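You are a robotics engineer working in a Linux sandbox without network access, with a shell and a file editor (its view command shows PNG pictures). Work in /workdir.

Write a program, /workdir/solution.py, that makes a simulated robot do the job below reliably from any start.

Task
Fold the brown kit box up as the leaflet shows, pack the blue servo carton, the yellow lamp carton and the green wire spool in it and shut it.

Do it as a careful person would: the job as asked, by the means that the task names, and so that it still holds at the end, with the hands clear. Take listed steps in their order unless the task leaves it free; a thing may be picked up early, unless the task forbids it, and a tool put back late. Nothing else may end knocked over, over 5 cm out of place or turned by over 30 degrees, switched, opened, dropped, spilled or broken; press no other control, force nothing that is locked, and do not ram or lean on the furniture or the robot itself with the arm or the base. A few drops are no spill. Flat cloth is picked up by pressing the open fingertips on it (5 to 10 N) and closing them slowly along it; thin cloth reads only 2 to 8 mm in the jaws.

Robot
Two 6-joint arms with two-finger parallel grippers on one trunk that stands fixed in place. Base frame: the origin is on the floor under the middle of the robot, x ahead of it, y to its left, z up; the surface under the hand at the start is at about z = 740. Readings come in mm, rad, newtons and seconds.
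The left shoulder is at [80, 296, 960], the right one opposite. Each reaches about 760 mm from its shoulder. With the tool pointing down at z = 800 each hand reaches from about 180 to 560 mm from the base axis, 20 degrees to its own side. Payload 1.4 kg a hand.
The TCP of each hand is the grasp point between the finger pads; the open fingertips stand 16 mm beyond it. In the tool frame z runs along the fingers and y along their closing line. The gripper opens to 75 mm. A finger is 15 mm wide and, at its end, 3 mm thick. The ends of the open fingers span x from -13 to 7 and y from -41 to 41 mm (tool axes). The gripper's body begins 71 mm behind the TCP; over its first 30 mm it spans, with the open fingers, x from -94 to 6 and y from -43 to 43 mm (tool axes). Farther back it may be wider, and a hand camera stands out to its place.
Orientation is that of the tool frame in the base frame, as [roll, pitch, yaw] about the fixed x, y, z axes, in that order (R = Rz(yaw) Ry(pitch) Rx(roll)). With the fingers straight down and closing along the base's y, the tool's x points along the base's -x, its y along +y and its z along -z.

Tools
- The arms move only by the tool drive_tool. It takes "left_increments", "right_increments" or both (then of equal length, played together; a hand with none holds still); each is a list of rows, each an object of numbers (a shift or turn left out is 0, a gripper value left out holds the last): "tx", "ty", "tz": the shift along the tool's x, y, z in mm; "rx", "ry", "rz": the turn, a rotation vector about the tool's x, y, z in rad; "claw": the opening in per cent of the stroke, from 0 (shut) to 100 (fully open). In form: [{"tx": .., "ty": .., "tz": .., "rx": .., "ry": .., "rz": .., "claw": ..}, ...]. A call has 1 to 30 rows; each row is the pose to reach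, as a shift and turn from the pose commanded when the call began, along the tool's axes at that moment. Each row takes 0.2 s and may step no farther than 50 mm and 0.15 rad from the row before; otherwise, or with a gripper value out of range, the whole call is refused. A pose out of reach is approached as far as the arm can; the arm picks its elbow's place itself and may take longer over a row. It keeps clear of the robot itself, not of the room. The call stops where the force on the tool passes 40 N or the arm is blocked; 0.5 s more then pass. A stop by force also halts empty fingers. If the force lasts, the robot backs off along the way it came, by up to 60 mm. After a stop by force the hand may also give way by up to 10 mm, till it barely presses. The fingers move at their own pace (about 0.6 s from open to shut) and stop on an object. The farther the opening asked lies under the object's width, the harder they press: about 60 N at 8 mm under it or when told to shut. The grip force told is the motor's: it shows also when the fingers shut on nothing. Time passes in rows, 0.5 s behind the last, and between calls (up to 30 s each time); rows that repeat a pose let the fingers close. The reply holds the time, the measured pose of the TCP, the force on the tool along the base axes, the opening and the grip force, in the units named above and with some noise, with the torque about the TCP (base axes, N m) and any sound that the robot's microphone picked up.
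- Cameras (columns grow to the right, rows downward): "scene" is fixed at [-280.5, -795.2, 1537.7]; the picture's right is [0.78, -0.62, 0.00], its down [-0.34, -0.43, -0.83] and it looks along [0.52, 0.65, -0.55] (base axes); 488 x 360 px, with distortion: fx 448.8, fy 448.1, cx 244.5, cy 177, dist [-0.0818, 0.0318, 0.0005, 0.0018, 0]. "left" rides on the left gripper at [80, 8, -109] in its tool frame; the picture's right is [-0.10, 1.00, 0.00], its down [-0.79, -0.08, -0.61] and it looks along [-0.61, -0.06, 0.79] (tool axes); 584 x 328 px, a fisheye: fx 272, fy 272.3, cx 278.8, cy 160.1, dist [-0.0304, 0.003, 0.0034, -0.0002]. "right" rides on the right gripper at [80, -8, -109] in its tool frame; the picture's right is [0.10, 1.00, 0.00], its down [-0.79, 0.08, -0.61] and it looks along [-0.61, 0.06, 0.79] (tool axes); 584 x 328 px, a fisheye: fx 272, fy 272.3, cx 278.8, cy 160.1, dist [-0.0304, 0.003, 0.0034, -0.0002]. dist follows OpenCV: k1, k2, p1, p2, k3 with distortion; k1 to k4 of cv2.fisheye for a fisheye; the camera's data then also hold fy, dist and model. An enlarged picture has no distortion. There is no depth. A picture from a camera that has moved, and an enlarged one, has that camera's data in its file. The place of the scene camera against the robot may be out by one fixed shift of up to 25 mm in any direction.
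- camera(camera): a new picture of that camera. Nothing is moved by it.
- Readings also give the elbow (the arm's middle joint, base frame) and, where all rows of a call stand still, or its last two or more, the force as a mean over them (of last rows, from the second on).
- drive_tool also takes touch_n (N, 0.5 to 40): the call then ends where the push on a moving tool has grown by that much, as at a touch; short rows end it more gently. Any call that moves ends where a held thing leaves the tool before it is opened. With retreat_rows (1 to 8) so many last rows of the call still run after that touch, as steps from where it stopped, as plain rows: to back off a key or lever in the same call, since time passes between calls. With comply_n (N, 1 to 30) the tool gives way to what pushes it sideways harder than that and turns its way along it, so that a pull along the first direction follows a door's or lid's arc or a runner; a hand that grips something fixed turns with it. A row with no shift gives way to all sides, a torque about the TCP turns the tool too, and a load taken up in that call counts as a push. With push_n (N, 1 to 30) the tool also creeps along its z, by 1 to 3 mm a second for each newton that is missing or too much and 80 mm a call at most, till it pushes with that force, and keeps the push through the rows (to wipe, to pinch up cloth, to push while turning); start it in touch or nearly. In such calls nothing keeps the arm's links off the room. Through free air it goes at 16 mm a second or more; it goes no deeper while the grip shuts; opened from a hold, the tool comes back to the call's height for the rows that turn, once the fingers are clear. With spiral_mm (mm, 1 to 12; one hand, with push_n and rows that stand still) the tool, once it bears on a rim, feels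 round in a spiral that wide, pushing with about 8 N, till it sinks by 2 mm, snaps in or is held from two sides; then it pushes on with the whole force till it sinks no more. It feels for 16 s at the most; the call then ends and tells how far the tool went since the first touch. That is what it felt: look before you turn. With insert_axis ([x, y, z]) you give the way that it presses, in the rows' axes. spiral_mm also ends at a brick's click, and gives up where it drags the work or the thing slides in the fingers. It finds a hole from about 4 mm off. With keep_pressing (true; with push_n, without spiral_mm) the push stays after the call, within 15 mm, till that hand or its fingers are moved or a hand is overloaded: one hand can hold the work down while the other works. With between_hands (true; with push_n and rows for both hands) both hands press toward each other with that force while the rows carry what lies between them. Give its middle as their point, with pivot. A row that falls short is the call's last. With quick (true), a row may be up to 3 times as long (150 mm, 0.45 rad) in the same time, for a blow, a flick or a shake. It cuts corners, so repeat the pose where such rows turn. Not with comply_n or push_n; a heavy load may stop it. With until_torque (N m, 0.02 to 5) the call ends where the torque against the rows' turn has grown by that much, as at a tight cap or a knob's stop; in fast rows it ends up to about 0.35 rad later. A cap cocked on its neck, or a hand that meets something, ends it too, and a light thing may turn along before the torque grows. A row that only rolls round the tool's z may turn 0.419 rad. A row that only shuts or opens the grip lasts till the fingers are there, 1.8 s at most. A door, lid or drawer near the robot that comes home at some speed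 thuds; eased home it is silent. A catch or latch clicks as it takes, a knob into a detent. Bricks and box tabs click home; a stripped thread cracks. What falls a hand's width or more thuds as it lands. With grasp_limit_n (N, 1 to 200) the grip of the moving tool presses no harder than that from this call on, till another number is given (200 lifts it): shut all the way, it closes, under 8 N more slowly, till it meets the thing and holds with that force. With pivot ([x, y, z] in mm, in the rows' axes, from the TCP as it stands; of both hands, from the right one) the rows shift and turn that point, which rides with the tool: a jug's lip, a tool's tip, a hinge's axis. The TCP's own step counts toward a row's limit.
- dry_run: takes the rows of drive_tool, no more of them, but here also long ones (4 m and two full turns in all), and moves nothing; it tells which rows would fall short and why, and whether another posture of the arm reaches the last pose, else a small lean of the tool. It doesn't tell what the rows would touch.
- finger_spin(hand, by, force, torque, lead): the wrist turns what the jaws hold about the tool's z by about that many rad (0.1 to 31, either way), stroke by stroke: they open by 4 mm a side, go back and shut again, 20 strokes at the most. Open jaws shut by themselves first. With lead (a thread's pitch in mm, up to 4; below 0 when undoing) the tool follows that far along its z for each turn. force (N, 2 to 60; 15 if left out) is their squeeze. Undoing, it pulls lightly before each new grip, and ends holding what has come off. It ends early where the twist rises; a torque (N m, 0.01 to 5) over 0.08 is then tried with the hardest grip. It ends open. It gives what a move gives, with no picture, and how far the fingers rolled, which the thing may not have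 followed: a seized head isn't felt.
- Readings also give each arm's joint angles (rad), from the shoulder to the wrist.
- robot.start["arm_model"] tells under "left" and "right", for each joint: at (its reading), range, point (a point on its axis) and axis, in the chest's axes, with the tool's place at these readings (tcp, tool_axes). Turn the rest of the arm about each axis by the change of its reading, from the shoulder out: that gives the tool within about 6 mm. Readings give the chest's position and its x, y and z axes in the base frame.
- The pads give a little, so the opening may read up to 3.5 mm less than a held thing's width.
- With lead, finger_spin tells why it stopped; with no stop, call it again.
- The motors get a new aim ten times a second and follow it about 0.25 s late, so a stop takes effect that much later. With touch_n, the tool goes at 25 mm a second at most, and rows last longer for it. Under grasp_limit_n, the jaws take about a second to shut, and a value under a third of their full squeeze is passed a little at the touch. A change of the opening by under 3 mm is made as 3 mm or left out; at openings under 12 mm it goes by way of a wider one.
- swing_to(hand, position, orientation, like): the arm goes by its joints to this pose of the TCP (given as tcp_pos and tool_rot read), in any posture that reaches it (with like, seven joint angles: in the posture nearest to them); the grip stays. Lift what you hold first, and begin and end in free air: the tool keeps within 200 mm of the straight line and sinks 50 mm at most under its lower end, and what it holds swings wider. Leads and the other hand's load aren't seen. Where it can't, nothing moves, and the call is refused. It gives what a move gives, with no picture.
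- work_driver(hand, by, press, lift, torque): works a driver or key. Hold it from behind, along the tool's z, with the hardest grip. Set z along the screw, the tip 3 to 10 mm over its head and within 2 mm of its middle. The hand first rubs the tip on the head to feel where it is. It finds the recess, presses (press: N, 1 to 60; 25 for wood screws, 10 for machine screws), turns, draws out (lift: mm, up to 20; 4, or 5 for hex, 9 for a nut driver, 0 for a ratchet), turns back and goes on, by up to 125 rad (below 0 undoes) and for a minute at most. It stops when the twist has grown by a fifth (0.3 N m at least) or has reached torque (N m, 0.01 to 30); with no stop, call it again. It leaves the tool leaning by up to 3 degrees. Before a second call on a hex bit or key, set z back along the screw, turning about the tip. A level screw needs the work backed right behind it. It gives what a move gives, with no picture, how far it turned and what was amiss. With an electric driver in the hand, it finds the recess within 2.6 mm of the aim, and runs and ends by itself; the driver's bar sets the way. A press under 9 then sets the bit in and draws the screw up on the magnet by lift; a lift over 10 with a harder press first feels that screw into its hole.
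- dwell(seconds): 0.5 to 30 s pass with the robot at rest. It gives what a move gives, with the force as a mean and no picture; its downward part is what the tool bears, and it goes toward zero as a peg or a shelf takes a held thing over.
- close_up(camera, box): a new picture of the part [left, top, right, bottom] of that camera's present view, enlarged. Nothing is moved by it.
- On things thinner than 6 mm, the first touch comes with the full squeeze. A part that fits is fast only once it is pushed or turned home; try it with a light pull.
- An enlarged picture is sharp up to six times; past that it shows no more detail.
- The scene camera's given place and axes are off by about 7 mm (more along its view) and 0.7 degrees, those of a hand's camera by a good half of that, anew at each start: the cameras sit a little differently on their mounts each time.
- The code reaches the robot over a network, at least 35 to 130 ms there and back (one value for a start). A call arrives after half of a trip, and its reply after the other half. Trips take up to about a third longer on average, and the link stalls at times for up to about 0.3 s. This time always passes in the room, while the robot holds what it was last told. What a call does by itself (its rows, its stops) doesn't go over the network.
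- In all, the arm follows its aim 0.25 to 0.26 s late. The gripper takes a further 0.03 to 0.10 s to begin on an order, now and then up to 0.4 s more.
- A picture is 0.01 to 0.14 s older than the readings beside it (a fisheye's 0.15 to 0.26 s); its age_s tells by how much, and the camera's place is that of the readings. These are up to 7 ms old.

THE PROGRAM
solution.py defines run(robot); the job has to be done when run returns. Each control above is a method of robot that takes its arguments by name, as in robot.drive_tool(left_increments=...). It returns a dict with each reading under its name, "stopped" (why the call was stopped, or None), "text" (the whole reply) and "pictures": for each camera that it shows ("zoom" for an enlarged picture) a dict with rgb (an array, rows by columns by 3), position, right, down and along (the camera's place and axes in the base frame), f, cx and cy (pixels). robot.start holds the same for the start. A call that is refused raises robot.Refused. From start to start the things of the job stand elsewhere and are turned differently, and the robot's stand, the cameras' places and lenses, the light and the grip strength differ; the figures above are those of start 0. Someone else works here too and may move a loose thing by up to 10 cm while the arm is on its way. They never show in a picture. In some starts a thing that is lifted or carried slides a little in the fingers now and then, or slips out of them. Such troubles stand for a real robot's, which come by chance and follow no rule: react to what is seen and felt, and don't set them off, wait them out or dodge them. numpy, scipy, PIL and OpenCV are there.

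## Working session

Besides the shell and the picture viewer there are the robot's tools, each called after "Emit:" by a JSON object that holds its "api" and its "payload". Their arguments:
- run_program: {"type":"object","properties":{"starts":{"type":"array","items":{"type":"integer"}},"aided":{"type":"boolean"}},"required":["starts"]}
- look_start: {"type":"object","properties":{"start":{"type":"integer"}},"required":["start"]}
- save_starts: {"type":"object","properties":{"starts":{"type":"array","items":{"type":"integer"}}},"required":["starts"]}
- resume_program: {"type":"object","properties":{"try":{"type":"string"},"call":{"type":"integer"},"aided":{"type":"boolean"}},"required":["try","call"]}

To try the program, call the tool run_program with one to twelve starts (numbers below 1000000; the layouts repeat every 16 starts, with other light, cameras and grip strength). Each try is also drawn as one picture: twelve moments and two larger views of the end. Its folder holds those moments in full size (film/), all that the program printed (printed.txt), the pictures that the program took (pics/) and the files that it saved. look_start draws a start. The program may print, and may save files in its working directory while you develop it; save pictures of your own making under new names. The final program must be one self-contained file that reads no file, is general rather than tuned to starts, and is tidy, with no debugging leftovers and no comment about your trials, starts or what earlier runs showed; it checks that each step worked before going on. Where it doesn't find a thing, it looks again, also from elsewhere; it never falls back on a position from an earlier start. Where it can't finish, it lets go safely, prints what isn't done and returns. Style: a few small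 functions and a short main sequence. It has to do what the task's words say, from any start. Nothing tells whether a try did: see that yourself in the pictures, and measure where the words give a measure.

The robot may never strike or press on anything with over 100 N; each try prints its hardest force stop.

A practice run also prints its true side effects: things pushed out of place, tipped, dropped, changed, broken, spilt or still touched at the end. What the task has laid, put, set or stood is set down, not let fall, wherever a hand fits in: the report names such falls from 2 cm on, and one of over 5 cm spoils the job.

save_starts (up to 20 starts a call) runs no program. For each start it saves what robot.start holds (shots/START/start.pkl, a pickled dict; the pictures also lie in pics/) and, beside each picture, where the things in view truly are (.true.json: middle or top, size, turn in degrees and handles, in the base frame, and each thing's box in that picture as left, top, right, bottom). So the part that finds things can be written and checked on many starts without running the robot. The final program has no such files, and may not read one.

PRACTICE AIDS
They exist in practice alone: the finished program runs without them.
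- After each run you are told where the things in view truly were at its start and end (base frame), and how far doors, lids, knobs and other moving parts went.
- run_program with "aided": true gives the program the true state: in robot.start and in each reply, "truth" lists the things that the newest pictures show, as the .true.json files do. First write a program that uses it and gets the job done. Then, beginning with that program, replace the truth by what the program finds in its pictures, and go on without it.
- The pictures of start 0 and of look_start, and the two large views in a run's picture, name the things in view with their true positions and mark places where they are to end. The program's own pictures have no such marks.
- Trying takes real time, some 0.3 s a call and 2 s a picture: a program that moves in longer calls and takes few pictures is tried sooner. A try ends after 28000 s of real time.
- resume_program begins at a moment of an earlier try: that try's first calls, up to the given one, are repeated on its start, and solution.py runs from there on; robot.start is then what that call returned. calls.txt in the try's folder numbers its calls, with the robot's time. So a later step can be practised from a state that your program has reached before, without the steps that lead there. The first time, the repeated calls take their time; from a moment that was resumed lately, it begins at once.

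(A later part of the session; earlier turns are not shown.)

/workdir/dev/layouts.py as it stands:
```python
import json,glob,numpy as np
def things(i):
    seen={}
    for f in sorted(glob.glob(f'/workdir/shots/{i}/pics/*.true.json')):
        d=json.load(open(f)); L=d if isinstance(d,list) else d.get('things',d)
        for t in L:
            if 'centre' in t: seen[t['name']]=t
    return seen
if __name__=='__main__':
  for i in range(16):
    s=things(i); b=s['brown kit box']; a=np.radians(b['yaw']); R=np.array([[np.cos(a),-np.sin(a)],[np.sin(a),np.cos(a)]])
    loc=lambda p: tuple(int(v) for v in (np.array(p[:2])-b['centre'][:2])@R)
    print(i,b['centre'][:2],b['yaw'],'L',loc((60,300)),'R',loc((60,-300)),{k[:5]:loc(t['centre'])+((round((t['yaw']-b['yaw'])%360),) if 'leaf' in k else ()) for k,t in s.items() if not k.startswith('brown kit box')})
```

```bash
cd /workdir/dev; cat dv.sh; for s in 3 2; do echo == $s; awk '/^ROLL/{n++} n>=1' ../runs/059_start$s/dev.txt | grep -v '^    see\|SAYS' | cut -c1-150 | awk '/MARK front/{exit} {print}' | head -95; done
```

```text
#!/bin/sh
# dv.sh RUN START [from-pattern] : condensed dev log
f=$(ls -d /workdir/runs/$1_start$2)/dev.txt
sed -n "/${3:-MARK surveyed}/,/${4:-NEVER}/p" $f | sed -E 's/^ +//; s/\. \[[^]]*\] \[[^]]*\] lag(\[[^]]*\]) \[[^]]*\]/L/; s/\. \[[^]]*\] \[[^]]*\] lag(\[[^]]*\]) \[[^]]*\]/L\1/; s/ +/ /g; s/-0\.?([] ])/0\1/g; s/\[ /[/g; s/ \]/]/g; s/ way None//; s/\| true/T/' | awk '{ if ($0 ~ /^(L\[|\. |along|hold|work)/) printf " ;%s",$0; else printf "\n%s",$0 }' | cut -c1-420
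== 3
ROLL
  plan (395,-137,163) 0.03 left way None
  hold right [-46.6  32.2   3.1] [-0.09, -0.15, -0.98]
  work left [[0.85, 0.35, -0.39], [-0.53, 0.57, -0.63], [18.39, -206.94, 27.44]]
     . [0. 0. 0.] [0. 0. 0.] lag[-1.2  0.9  1.1] [-0.   0.1 -0. ]   
     . [0. 0. 0.] [-0.2  0.2 -0.1] lag[-0.7 -0.   0.6] [-0.1  0.2 -0. ]   
     . [0. 0. 0.] [-0.2  0.2 -0. ] lag[ 0.9 -0.2 -0.1] [-0.1  0.2 -0. ]   
     . [0.  1.5 0.7] [0.  0.  0.2] lag[ 1.5 -0.5 -3.6] [ 0.2  0.1 -0.1]   fw4 wt42 iw10
     . [0. 2. 1.] [-0.3  0.3 -0.4] lag[1.7 0.2 1.7] [ 0.5 -0.1 -0.1]   fw18 wt44 iw10
     . [0. 2. 1.] [ 0.3 -0.2  0.2] lag[ 1.5  0.  -1.4] [ 0.4 -0.  -0.1] w25  fw39 wt46 iw10
     . [0.  1.5 0. ] [ 0.4 -0.2  0.2] lag[ 3.1  1.  -4. ] [ 0.4  0.1 -0.1] w50  fw54 wt49 iw12
     . [ 0.   1.5 -1.8] [ 0.3  0.2 -0.3] lag[ 2.7  0.2 -3.8] [ 0.4  0.1 -0.2] w46  fw68 wt52 iw13 rfe85
     . [ 0.   2.  -2.5] [ 0.3  0.4 -0.7] lag[ 3.  -1.1 -2.5] [ 0.6  0.  -0.2] w44  fw76 wt54 iw14 rfe87
     . [-0.   3.5 -3. ] [ 0.7 -0.  -0.5] lag[ 0.6 -4.3 -1.9] [ 1.2  0.1 -0.1] w44  fw86 wt50 iw13 rfe90
     . [-0.  5. -4.] [ 1.3 -1.  -0.1] lag[-0.3 -1.8 -0.7] [ 1.6  0.5 -0.4] w41  fw91 wt49 iw12 rfe98 lfe100
     . [ 0.  4. -6.] [ 1.4 -1.3  0.1] lag[ 0.2 -0.9  0.6] [ 1.3  0.4 -0.4] w41  fw91 wt54 iw14 rfe99 lfe101
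     . [ 0.  0. -6.] [ 1.7 -1.7  0.4] lag[ 1.1  2.2 -2. ] [-0.6  1.4 -0.2] w41  fw91 wt56 iw15 rfe98 lfe97
     . [-0. -1. -8.] [ 1.2 -0.9 -0.3] lag[-1.8  9.7  2.4] [-0.7  1.5 -0.2] w41  fw91 wt56 iw41 rfe98 lfe97
     . [-0. -1. -8.] [ 0.3  0.5 -1.4] lag[-1.7  9.7  2.2] [ 0.4  0.2 -0.1] w41  fw91 wt57 iw42 rfe98 lfe97
     . [-0. -1. -9.] [-0.6  1.9 -2.5] lag[-19.5   6.6  31.4] [ 0.5  0.1 -0.1] w41  fw88 wt62 iw84 rs87 rfe89 ls87
     . [-0. -1. -9.] [0.7 0.7 1.8] lag[-19.8   6.8  31.2] [ 0.5  0.4 -0.2] w41  fw88 wt62 iw83 rs87 rfe89 ls87
     . [-0. -1. -9.] [ 1.8 -0.4  5.7] lag[-21.8   5.8  20.5] [-0.2  1.7 -0.2] w34  fw88 wt59 iw89 rs87 rfe89 ls87
     . [ 0.  0. -9.] [ 1.  -0.4  5.9] lag[-23.5   6.9  17.3] [-0.1  0.6 -0.2] w30  fw88 wt57 iw96 rs87 rfe89 ls87
     . [ 0.  0. -9.] [-0.2 -0.3  6. ] lag[0. 0. 0.] [ 2.  -0.9  1.2] w23 stopped in row 2 (left hand):  fw89 wt58 iw105 rs87 rfe90 ls87
     . [ 0.  0. -6.] [-0.2 -0.3  6. ] lag[0. 0. 0.] [ 1.2 -0.   1. ] w15 stopped in row 3 (left hand):  fw90 wt58 iw115 rs88 rfe90 ls88
     . squeezed w8  fw90 wt60 iw120 rs88 rfe90 ls88
     . eased 13 w9  fw90 wt60 iw119 rs88 rfe90 ls88
     . eased 10 w9  fw90 wt61 iw119 rs88 rfe90 ls88
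     . eased 8 w9  fw90 wt61 iw119 rs88 rfe90 ls88
     . eased 6 w9  fw90 wt61 iw119 rs88 rfe90 ls88
ROLL
  plan (402,-133,160) 0.21 left way None
  hold right [-51.1  42.    3.1] [-0.16, -0.09, -0.98]
  work left [[0.85, 0.35, -0.39], [-0.53, 0.57, -0.63], [18.39, -206.94, 27.44]]
     . [0. 0. 0.] [0. 0. 0.] lag[-1.8 -1.3  0.9] [-0. -0.  0.]   wt32 iw70 rfe89 lfe89
     . [0. 0. 0.] [-0.1 -0.1  0.1] lag[-0.4 -1.   1.3] [ 0.  -0.2  0.1]   wt32 iw70 rfe89 lfe89
     . [0. 0. 0.] [ 0.2 -0.4  0.4] lag[-0.1 -0.5  0.8] [ 0.2 -0.4  0.1]   wt32 iw70 rfe89 lfe89
     . [-0.   1.5  0.7] [ 0.3 -0.6  0.6] lag[ 0.4 -7.8 -6.4] [ 0.8 -0.6 -0. ]   wt32 iw70 rfe89 lfe89
     . [-0.   1.5  0.7] [ 0.4 -1.3  0.3] lag[-0.7 -5.8 -4.3] [ 0.8 -0.6 -0. ]   wt32 iw70 rfe89 lfe89
     . [-0.  2.  1.] [ 0.3 -1.8 -0.1] lag[ 0.3 -2.9 -4. ] [ 0.5 -0.4 -0. ]   wt32 iw70 rfe89 lfe89
     . [-0.  2.  1.] [ 0.1 -1.9 -0.5] lag[-0.5 -1.7 -1.9] [ 0.5 -0.2 -0. ] w25  wt32 iw70 rfe89 lfe89
     . [-0.   1.5  0. ] [-0.  -2.  -0.7] lag[-3.3  3.2  6.4] [ 0.6 -0.5  0. ] w50  wt32 iw70 rfe89 lfe89
     . [-0.   1.5  0. ] [-0.3 -1.6 -0.4] lag[-0.7  2.6  3.8] [ 0.6 -0.7  0.1] w50  wt32 iw70 rfe89 lfe89
     . [-0.   1.5 -1.8] [-0.3 -1.3 -0.1] lag[-3.9  4.8  9.6] [ 0.6 -0.5  0. ] w46  fw56 wt33 iw72 rfe89 lfe89
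     . [-0.   1.5 -1.8] [-0.5 -0.8  0.4] lag[-3.7  2.   8.8] [ 0.6 -0.6  0. ] w46  fw57 wt33 iw71 rfe89 lfe89
     . [-0.   2.  -2.5] [-0.4 -0.9  1.2] lag[-4.7 -1.2  5.8] [ 0.9 -0.7 -0. ] w46  fw58 wt33 iw71 rfe89 lfe89
     . [-0.   2.  -2.5] [-0.4 -1.3  1.7] lag[-4.  -1.1  5.9] [ 0.7 -0.5 -0. ] w46  fw58 wt33 iw72 rfe89 lfe89
     . [ 0.   3.5 -3. ] [-0.3 -1.7  2.3] lag[-4.3  1.9  6.2] [ 0.9 -0.7 -0.1] w42  fw66 wt32 iw70 rfe89 lfe89
     . [ 0.   3.5 -3. ] [-0.6 -1.5  2.6] lag[-4.1  1.3  6.1] [ 1.  -0.6 -0.1] w42  fw67 wt32 iw70 rfe89 lfe89
     . [-0.  5. -4.] [-0.7 -1.4  2.9] lag[-4.2 -1.7  2.7] [ 1.6 -1.6 -0.1] w42  fw84 wt32 iw70 rfe89 lfe89
     . [-0.  4. -6.] [-0.9 -1.6  3.1] lag[-3.4  1.5  7.9] [ 1.1 -0.9  0. ] w39  fw76 wt34 iw73 rfe89 lfe89
     . [-0.  4. -6.] [-0.6 -1.9  3.9] lag[-3.8  2.   7.2] [ 1.  -0.5  0. ] w39  fw76 wt34 iw73 rfe89 lfe89
     . [ 0.  0. -6.] [-0.6 -1.9  4.5] lag[0.2 9.1 5.7] [ 0.2 -0.  -0. ] w39  fw71 wt35 iw75 rfe89 lfe86
     . [ 0.  0. -6.] [-0.8 -0.9  4.5] lag[0.1 7.6 4.7] [ 0.7 -0.6  0.2] w39  fw68 wt35 iw76 rfe89 lfe86
     . [ 0. -1. -8.] [-1.  -0.1  4.4] lag[3.1 8.3 2.4] [0.1 0.1 0.1] w42  fw73 wt35 iw77 rfe95
     . [ 0. -1. -8.] [-0.8  0.6  4.5] lag[2.2 7.8 2.6] [-0.5  0.2  0.2] w42  fw74 wt35 iw77 rfe96
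     . [ 0. -1. -9.] [-0.7  1.2  4.6] lag[-0.3  3.9  5.5] [ 0.5 -0.6  0.1] w41  fw79 wt38 iw89 rs91 rfe92 ls90 lfe90
     . [ 0. -1. -9.] [-0.1  1.1  5.5] lag[1.2 3.2 4.9] [ 0.8 -0.4 -0. ] w41  fw79 wt38 iw89 rs91 rfe92 ls90 lfe90
     . [ 0. -1. -9.] [0.6 0.9 5.9] lag[0. 0. 0.] [ 1.7 -0.3  0.8] w36 stopped in row 2 (left hand):  fw83 wt35 iw100 rs90 rfe90 ls89 lfe89
     . [ 0.  0. -9.] [0.6 0.9 5.9] lag[-0.3 -0.3 -0.1] [ 0.4 -0.9 -0.5] w30  fw87 wt45 iw100 rs88 rfe89 ls88 lfe89
     . [ 0.  0. -9.] [0.6 0.9 5.8] lag[-2.7 -1.9  0.9] [ 0.4 -0.9 -0.5] w26  fw89 wt49 iw106 rs87 rfe90 ls87 lfe90
     . [ 0.  0. -6.] [0.3 0.7 5.8] lag[0. 0. 0.] [ 1.6 -0.9  0.4] w16 stopped in row 2 (left hand):  fw90 iw116 rs88 rfe90 ls88 lfe90
     . squeezed w8  fw91 wt57 iw122 rs88 rfe90 ls88
     . eased 13 w9  fw90 wt60 iw119 rs88 rfe90 ls88
     . eased 10 w9  fw90 wt61 iw119 rs88 rfe90 ls88
     . eased 8 w9  fw90 wt61 iw119 rs88 rfe90 ls88
     . eased 6 w9  fw90 wt61 iw119 rs88 rfe90 ls88
ROLL
  plan (403,-132,159) 0.32 left way None
  hold right [-51.9  45.2   3.3] [-0.16, -0.08, -0.98]
  work left [[0.85, 0.35, -0.39], [-0.53, 0.57, -0.63], [18.39, -206.94, 27.44]]
     . [0. 0. 0.] [0. 0. 0.] lag[-3.7 -1.6  2.7] [0. 0. 0.]   wt32 iw72 rfe89 lfe89
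     . [0. 0. 0.] [-0.1 -0.1  0.2] lag[ 0.1 -0.2  0.9] [-0.  -0.3  0. ]   wt32 iw72 rfe89 lfe89
     . [0. 0. 0.] [ 0.  -0.3  0.4] lag[ 0.1 -0.6  0.7] [-0.2  0.1  0. ]   wt32 iw72 rfe89 lfe89
     . [0.  1.5 0.7] [ 0.2 -0.5  0.7] lag[ 0.8 -7.6 -7.9] [ 0.3 -0.2 -0.1]   wt32 iw72 rfe89 lfe89
     . [0.  1.5 0.7] [ 0.1 -1.   0. ] lag[-0.2 -4.8 -5.6] [ 0.7 -0.9 -0.1]   wt32 iw72 rfe89 lfe89
     . [-0.  2.  1.] [-0.2 -1.2 -0.6] lag[-0.8 -4.2 -3.3] [ 0.6 -0.9 -0.1]   wt32 iw72 rfe89 lfe89
     . [-0.  2.  1.] [-0.4 -1.6 -0.9] lag[ 0.4 -0.9 -2.7] [ 0.4 -0.3 -0.2] w25  wt32 iw72 rfe89 lfe89
     . [0.  1.5 0. ] [-0.5 -1.5 -1.2] lag[-2.4  3.6  7.1] [ 0.5 -0.5  0. ] w50  wt32 iw72 rfe89 lfe89
     . [0.  1.5 0. ] [-0.6 -1.2 -0.7] lag[-1.5  2.6  5.7] [ 0.8 -0.7 -0. ] w50  wt32 iw72 rfe89 lfe89
     . [ 0.   1.5 -1.8] [-0.5 -1.1 -0.3] lag[-4.7  4.  11.3] [ 0.6 -0.7 -0.2] w47  fw54 wt33 iw75 rfe89 lfe89
     . [ 0.   1.5 -1.8] [-0.6 -0.8  0.5] lag[-4.   2.   9.4] [ 1.1 -0.8 -0.1] w47  fw54 wt33 iw73 rfe89 lfe89
     . [-0.   2.  -2.5] [-0.5 -0.9  1.4] lag[-4.3  0.1  6.4] [ 1.2 -0.8 -0.2] w44  fw55 wt33 iw74 rfe89 lfe89
     . [-0.   2.  -2.5] [-0.5 -1.1  1.9] lag[-3.8  0.8  6.1] [ 1.2 -0.9 -0.1] w44  fw55 wt33 iw74 rfe89 lfe89
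     . [-0.   3.5 -3. ] [-0.6 -1.1  2.3] lag[-4.  -0.2  4.1] [ 1.4 -1.  -0.5] w42  fw70 wt32 iw72 rfe89 lfe89
     . [-0.  5. -4.] [-0.8 -1.1  2.5] lag[-3.4 -1.7  3.2] [ 1.8 -2.  -0.2] w41  fw83 wt32 iw72 rfe89 lfe89
     . [-0.  4. -6.] [-0.8 -1.4  2.8] lag[-3.6  0.9  9.6] [ 1.4 -1.3 -0.1] w39  fw74 wt34 iw77 rfe88 lfe88
     . [-0.  4. -6.] [-0.2 -2.   4. ] lag[-3.9  1.6  9.6] [ 1.2 -0.9 -0.1] w39  fw74 wt34 iw77 rfe88 lfe88
     . [ 0.  0. -6.] [ 0.2 -2.5  5.1] lag[-1.4  9.   5.7] [-0.7  0.6  0. ] w38  fw70 wt34 iw77 rfe86 lfe86
     . [ 0.  0. -6.] [-0.3 -1.3  4.9] lag[-1.1  8.2  5.3] [ 0.5 -0.1 -0.2] w38  fw68 wt34 iw77 rfe86 lfe86
     . [ 0. -1. -8.] [-0.7 -0.3  4.7] lag[2.9 8.8 2.5] [ 0.7  0.2 -0.3] w42  fw73 wt35 iw78 rfe94
     . [ 0. -1. -8.] [-0.6  0.4  4.8] lag[2.8 8.2 2.4] [ 1.3 -1.  -0.3] w42  fw74 wt35 iw78 rfe94
     . [ 0. -1. -9.] [-0.4  1.1  4.8] lag[ 4.   1.6 -1.9] [ 1.  -0.6 -0.3] w42  fw83 wt35 iw80 rs89 rfe103 ls89 lfe103
     . [ 0. -1. -9.] [-0.1  1.2  4.9] lag[ 3.6 -1.6 -9.2] [ 1.8 -0.2 -0.4] w38  fw88 wt23 iw93 rs87 rfe98 ls90 lfe106
     . [ 0. -1. -9.] [-0.8  1.5  3.4] lag[ 4.9 -1.2 -9.6] [ 2.1 -0.6 -0.4] w38  fw88 wt24 iw94 rs87 rfe98 ls90 lfe105
== 2
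ROLL
  plan (401,-93,161) 0.32 left way None
  hold right [-36.   46.6   1.2] [-0.1, -0.15, -0.98]
  work left [[0.88, 0.31, -0.35], [-0.47, 0.59, -0.66], [2.21, -207.07, 27.58]]
     . [0. 0. 0.] [0. 0. 0.] lag[-1.  -0.1  0.2] [-0.   0.1 -0. ]   
     . [0. 0. 0.] [-0.1  0.  -0.1] lag[-2.7 -0.2  1.5] [-0.1  0.1  0. ]   
     . [0. 0. 0.] [-0.4  0.1 -0.1] lag[ 0.6  0.9 -0. ] [ 0.  -0.1  0.1]   
     . [0.  1.5 0.7] [-0.3  0.2 -0.1] lag[ 2.2  1.1 -4. ] [ 0.4 -0.4  0. ]   fw5 wt39 iw9
     . [0. 2. 1.] [-0.6  0.7 -0.8] lag[2.2 2.6 3.4] [ 0.5 -0.6 -0. ]   fw16 wt40 iw9
     . [0. 2. 1.] [-0.1  0.5 -0.1] lag[ 1.8  1.6 -0.1] [ 0.8 -0.5  0. ] w25  fw38 wt42 iw10
     . [0.  1.5 0. ] [ 0.   0.7 -0.1] lag[ 1.4  0.2 -3.2] [ 0.7 -0.5 -0.1] w50  fw58 wt43 iw10
     . [ 0.   1.5 -1.8] [-0.1  0.9 -0.5] lag[-0.  -0.3 -2.9] [ 0.7 -0.5 -0.1] w46  fw73 wt45 iw10
     . [ 0.   2.  -2.5] [-0.4  1.2 -1. ] lag[-0.4 -2.7 -1.5] [ 1.1 -0.8 -0.1] w43  fw83 wt45 iw10
     . [ 0.   3.5 -3. ] [-0.3  0.8 -1. ] lag[-0.6 -4.  -0.2] [ 1.5 -0.7  0. ] w43  fw91 wt44 iw10
     . [ 0.  5. -4.] [ 0.1 -0.1 -0.6] lag[-0.7 -1.3  0.4] [ 1.7 -0.5 -0.1] w40  fw91 wt51 iw11 lfe100
     . [ 0.  4. -6.] [ 0.2 -0.3 -0.4] lag[ 0.  -1.5  2.6] [ 1.4 -0.4 -0.1] w40  fw91 wt58 iw13 rfe97 lfe102
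     . [ 0.  0. -6.] [ 0.7 -1.   0.3] lag[0.7 2.  0.6] [-0.1 -0.2  0.1] w41  fw91 wt59 iw13 rfe97 lfe99
     . [-0. -1. -8.] [ 0.7 -0.8  0.3] lag[-0.8  8.2  3.1] [-0.5  0.7  0.2] w41  fw91 wt77 iw16 rs88 rfe99 lfe99
     . [-0. -1. -8.] [ 0.4  0.1 -0. ] lag[-1.5  8.8  3. ] [-0.   0.2  0.1] w40  fw91 wt78 iw16 rs88 rfe99 lfe99
     . [-0. -1. -9.] [-0.1  1.1 -0.5] lag[-1.5 11.2 -6. ] [ 0.3 -0.3  0.1] w40  fw91 wt78 iw22 rs88 rfe98 lfe98
     . [-0. -1. -9.] [-1.5  2.8 -3. ] lag[-5.5  1.4 14. ] [ 0.8 -0.8 -0.1] w40  fw91 wt98 iw29 rs90 ls91
     . [-0. -1. -9.] [-0.5  2.1 -0.5] lag[-9.3  0.2 14.1] [ 0.8 -0.5 -0. ] w35  fw91 wt98 iw42 rs90 ls91
     . [-0. -1. -9.] [0.1 1.5 1.7] lag[-10.6   0.6  15. ] [ 0.4 -0.2  0.1] w36  fw90 wt98 iw43 rs90 ls91
     . [ 0.  0. -9.] [0.6 1.  3.9] lag[-11.8   0.8  11.5] [ 0.4 -0.3  0. ] w30  fw90 wt98 iw51 rs90 ls91
     . [ 0.  0. -9.] [0.5 0.8 5.1] lag[-12.    0.8  12. ] [ 0.7 -0.5 -0.1] w31  fw90 wt98 iw51 rs90 ls91
     . [ 0.  0. -9.] [0.3 0.5 6. ] lag[0. 0. 0.] [ 1.8 -0.9  1.7] w23 stopped in row 1 (left hand):  fw90 wt97 iw61 rs90 rfe90 ls91 lfe90
     . [ 0.  0. -6.] [0.3 0.5 6. ] lag[-9.5 -2.5  1.7] [ 0.1 -0.5 -0.4] w19  fw90 wt83 iw80 rs89 rfe90 ls89 lfe90
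     . [ 0.  0. -6.] [-0.6  0.3  5.3] lag[-11.2  -1.5   2. ] [ 0.1 -0.8 -0.4] w19  fw90 wt83 iw81 rs89 rfe90 ls89 lfe90
     . squeezed w9  fw90 wt71 iw109 rs88 rfe90 lfe90
     . eased 13 w9  fw90 wt71 iw109 rs88 rfe90 lfe90
     . eased 10 w9  fw90 wt71 iw109 rs88 rfe90 lfe90
     . eased 8 w9  fw90 wt71 iw109 rs88 rfe90 lfe90
     . eased 6 w9  fw90 wt72 iw109 rs88 rfe90 lfe90
TROUBLE the box cannot be made out
ROLL
  plan (400,-93,160) -0.3 left way [[403.0, -39.0, 179.0]]
SLIDE [ 3. 54. 19.] right side right 0.93
     . pinched right side [10.7 31.9 -5.4] [-0.02, 0.03, -1.0] w2  wt70 iw108 rs89 rfe90 rbe94 lbe85
     . carried w2  wt70 iw108 rs89 rfe90 rbe94 lbe85
  plan (398,-41,178) -0.12 left way None
  hold right [35.2 38.2  2.5] [-0.0, -0.17, -0.99]
  work left [[1.0, 0.0, -0.0], [-0.0, 0.67, -0.74], [-14.0, -206.44, 26.88]]
     . [0. 0. 0.] [0. 0. 0.] lag[-1.8 -0.7  0.4] [-0.  0. -0.]   wt70 iw108 bw0 l-0 rfe90
     . [0. 0. 0.] [-0.1 -0.1  0.1] lag[-0.9 -1.6 -2.7] [ 0.6  0.4 -0.3]   wt70 iw108 bw0 l-0 rfe90
     . [0. 0. 0.] [-0.2 -0.1 -0.3] lag[0.5 0.3 1.3] [ 0.6  0.1 -0.2]   wt70 iw107 bw0 l-0 rfe90
     . [0.  1.5 0.7] [-0.2 -0.2 -0.1] lag[-0.1 -6.  -3.9] [ 0.8 -0.1 -0.2]   wt70 iw107 bw0 l-0 rfe90
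     . [0.  1.5 0.7] [-0.1 -1.  -0.2] lag[-0.5 -5.2 -3.2] [ 0.4 -0.2 -0.1]   wt70 iw107 bw0 l-0 rfe90
     . [0. 2. 1.] [-0.1 -1.8 -0.2] lag[ 0.6 -2.3 -2.9] [ 0.4 -0.  -0.2]   wt70 iw107 bw0 l-0 rfe90
     . [0. 2. 1.] [-0.1 -2.  -0.5] lag[ 1.7 -1.2 -4.5] [ 0.4 -0.  -0.1] w25  wt70 iw107 bw0 l-0 rfe90
     . [0.  1.5 0. ] [-0.  -1.8 -1. ] lag[-0.7  3.   5.9] [ 0.6 -0.2 -0.1] w50  wt70 iw107 bw0 l-0 rfe90
     . [0.  1.5 0. ] [-0.  -1.6 -0.5] lag[-0.6  1.8  4.3] [ 0.8 -0.2 -0.2] w50  wt70 iw107 bw0 l-0 rfe90
     . [ 0.   1.5 -1.8] [-0.  -1.6 -0. ] lag[-3.8  3.3  9.5] [ 0.7  0.1 -0.2] w46  wt70 iw107 bw0 l-0 rfe90
     . [ 0.   1.5 -1.8] [-0.2 -1.6  0.9] lag[-1.5  1.7  6.6] [ 0.6 -0.  -0.3] w46  wt70 iw107 bw0 l-0 rfe90
     . [ 0.   2.  -2.5] [-0.2 -1.7  1.7] lag[0.1 1.1 4.6] [ 0.9 -0.1 -0.2] w46  wt70 iw107 bw0 l-0 rfe90
     . [-0.   3.5 -3. ] [-0.1 -2.   2.2] lag[-1.5 -3.2  1.4] [ 0.6 -0.2 -0.3] w42  wt70 iw107 bw0 l-0 rfe90
     . [ 0.  5. -4.] [-0.1 -2.8  2.7] lag[-1.8 -2.   2.4] [ 1.  -0.1 -0.3] w42  wt70 iw107 bw0 l-0 rfe90
     . [ 0.  4. -6.] [-0.1 -3.5  3.3] lag[-3.5  4.4 11.1] [ 0.4 -0.3 -0.2] w39  wt70 iw107 bw0 l-0 rfe90
     . [ 0.  4. -6.] [-0.1 -3.6  4.5] lag[-2.2  3.8  9.3] [ 0.4 -0.1 -0.1] w39  wt70 iw107 bw0 l-0 rfe90
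     . [ 0.  0. -6.] [-0.1 -3.3  5. ] lag[-1.2 14.2 11.5] [ 0.1  1.  -0.2] w39  wt70 iw107 bw0 l-0 rfe90
     . [ 0.  0. -6.] [-0.1 -1.7  5.5] lag[-0.   8.9  7.3] [-0.   1.1 -0.1] w39  wt70 iw107 bw0 l-0 rfe90
     . [-0. -1. -8.] [-0.1 -0.7  5.8] lag[-3.9 14.3 13.1] [ 0.4  0.5 -0.4] w42  wt70 iw107 bw0 l-0 rfe90
     . [-0. -1. -9.] [-0.1  0.3  6. ] lag[-3.4 11.  12.1] [ 0.7  0.2 -0.4] w42  wt70 iw107 bw0 l-0 rfe90
     . [-0. -1. -9.] [-0.1  0.6  6. ] lag[-3.7  7.9 10.3] [-0.5  1.1 -0.2] w37  wt70 iw107 bw0 l-0 rfe90
     . [ 0.  0. -9.] [-0.1  0.7  6. ] lag[-2.2  2.   8.7] [ 0.8  0.  -0.4] w32  wt70 iw107 bw0 l-0 rfe90
     . [ 0.  0. -9.] [-0.1  0.5  6. ] lag[-1.6  1.2  9. ] [ 0.8 -0.  -0.4] w25  wt70 iw107 bw0 l-0 rfe90
     . [ 0.  0. -6.] [-0.1  0.3  6. ] lag[-0.4  2.   4.4] [ 0.8 -0.  -0.4] w18  iw96 bw0 l-0 rfe90
     . squeezed w8  wt69 iw111 bw0 l-0 rfe90
     . eased 13 w9  wt79 iw101 bw0 l-0 rfe90
     . eased 10 w9  wt80 iw100 bw0 l-0 rfe90
     . seated   wt84 iw95 bw0 l-0 rfe90
```

```bash
cd /workdir/dev; sed -n '/^def fold_sides/,/^def fold_lid/p' old_p9_060.py; cat top.py | head -60; cat ed.py; cat fake.py | head -40
```

```text
def fold_sides(rig):
    for name in sorted(SIDES, key=lambda name: -ease_of_turning(rig, name)):
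        fold(rig, name, RAISED + 1, pry, name, tries=8)
        fold(rig, name, 45, turn_up, name)
        fold(rig, name, 80, push_side, name, 147)
    mark(rig, 'sides')
    for name in EARS:
        fold(rig, name, 85 if "back" in name else 80, push_ear, name)
    mark(rig, 'ears')


def fold_front(rig):
    def folded(*names):
        return sum(rig.box.angles[name] for name in names)

    for name in SIDES:
        fold(rig, name, 82, push_side, name, 95)
    until(rig, "lifting the inner wall", lambda: folded(*FRONT) > 23, lambda: pry(rig, "inner wall"), 8)
    mark(rig, 'pried')
    until(rig, "locking the front wall", lambda: folded(*FRONT) > 250, lambda: roll_front(rig), 5)
    mark(rig, 'front')


def fold_lid(rig):
from fake import *
import layouts,cv2
globals().update({k:v for k,v in S.__dict__.items() if not k.startswith('__') and k!='print'})
LEAF=pickle.load(open('leaflets.pkl','rb'))
K=.36
def px(p): p=np.asarray(p); return np.stack([(560-p[...,1])*K,(900-p[...,0])*K],-1).round().astype(int)
def canvas(tag):
    im=np.full((int(800*K),int(1120*K),3),255,'u1')
    for v in range(100,900,100): cv2.line(im,tuple(px((v,600)).tolist()),tuple(px((v,-600)).tolist()),(230,230,230))
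    for v in range(-500,600,100): cv2.line(im,tuple(px((0,v)).tolist()),tuple(px((900,v)).tolist()),(230,230,230) if v else (180,180,180))
    cv2.rectangle(im,tuple(px((162,445)).tolist()),tuple(px((0,-445)).tolist()),(90,90,90),-1); cv2.rectangle(im,(0,0),(im.shape[1]-1,im.shape[0]-1),(0,0,0))
    cv2.putText(im,str(tag),(5,20),0,.6,(0,0,0),1); return im
def dbox(im,b,c=(30,90,160)):
    for n in PANELS: cv2.polylines(im,[px(apply(b.frame(n),OUTLINES[n]))],True,c)
def dblock(im,b,c):
    P=apply(b.pose,np.c_[(*grid(*zip(b.low,b.high)),)]); cv2.polylines(im,[cv2.convexHull(px(P))],True,c,2)
COL={'b':(255,0,0),'y':(0,200,230),'g':(0,160,0),'l':(120,120,120)}
def world(i):
    s=layouts.things(i); b=s['brown kit box']; rig=Rig(Fake(i)); rig.box=Box(level(*b['centre'][:2],b['yaw'],740))
    for n in ITEMS:
        if n in s: note_item(rig,n,level(*s[n]['centre'][:2],s[n]['yaw'],740))
    rig.things['leaflet']=Block(LEAF[i]@LEAFLET_LEAN,(-213,0,-100),(213,300,3)); return rig
def drig(rig,tag):
    im=canvas(tag); dbox(im,rig.box)
    for n,b in rig.things.items():
        if n not in FURNITURE: dblock(im,b,COL[n[0]])
    return im
if __name__=='__main__':
    ims=[drig(world(i),i) for i in range(16)]
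    cv2.imwrite('/workdir/v/a.png',np.vstack([np.hstack(ims[k:k+4]) for k in range(0,16,4)]))
def sub(f,*pairs):
    s=open(f).read()
    for a,b in pairs:
        assert a in s,(f,a)
        s=s.replace(a,b)
    open(f,'w').write(s)
def cut(f,start,end,new=''):
    s=open(f).read(); i=s.index(start); j=s.index(end,i) if end else len(s)
    open(f,'w').write(s[:i]+new+s[j:])
"""kinematic stand-in for the robot: catches coding errors, refusals and reach problems"""
import sys,pickle,importlib.util,numpy as np
from scipy.spatial.transform import Rotation
spec=importlib.util.spec_from_file_location('sol','/workdir/solution.py'); S=importlib.util.module_from_spec(spec); spec.loader.exec_module(S)
class Fake:
    class Refused(Exception): pass
    def __init__(s,i=2):
        s.start=pickle.load(open(f'/workdir/shots/{i}/start.pkl','rb')); s.r=dict(s.start); s.r['stopped']=None; s.r['text']=''; s.r.pop('truth',None); s.t=0; s.calls=0
        s.T={h:S.frame(s.r[h+'_tcp_pos'],Rotation.from_euler('xyz',s.r[h+'_tool_rot']).as_matrix()) for h in('left','right')}
        s.chain={h:S.Chain(s.start,h) for h in s.T}
    def rep(s,dt):
        s.t+=dt; s.calls+=1; s.r=dict(s.r,clock=s.t)
        for h,T in s.T.items(): s.r[h+'_tcp_pos']=T[:3,3].tolist(); s.r[h+'_tool_rot']=Rotation.from_matrix(T[:3,:3]).as_euler('xyz').tolist()
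        return s.r
    def drive_tool(s,**k):
        for h in s.T:
            rows=k.get(h+'_increments')
            if rows:
                assert 1<=len(rows)<=30; last=np.eye(4); n=len(rows)
                for r in rows:
                    D=S.exp6(np.array([r[a] for a in('tx','ty','tz','rx','ry','rz')])); d=S.log6(np.linalg.inv(last)@D); last=D
                    assert np.linalg.norm(d[:3])<=50 and np.linalg.norm(d[3:])<=.15,d
                    if s.chain[h].solve(s.T[h]@D)[1]<-.02: s.limits=getattr(s,'limits',0)+1
                s.T[h]=s.T[h]@D; s.r[h+'_gripper_width']=r['claw']*.75
        return s.rep(.6+.2*n)
    def swing_to(s,hand,position,orientation): s.T[hand]=S.frame(position,Rotation.from_euler('xyz',orientation).as_matrix()); return s.rep(1.5)
    def dwell(s,seconds): return s.rep(seconds+.6)
    def camera(s,camera): return s.rep(.1)
    def close_up(s,camera,box): return {'pictures':{'zoom':s.start['pictures'][camera]}}
```

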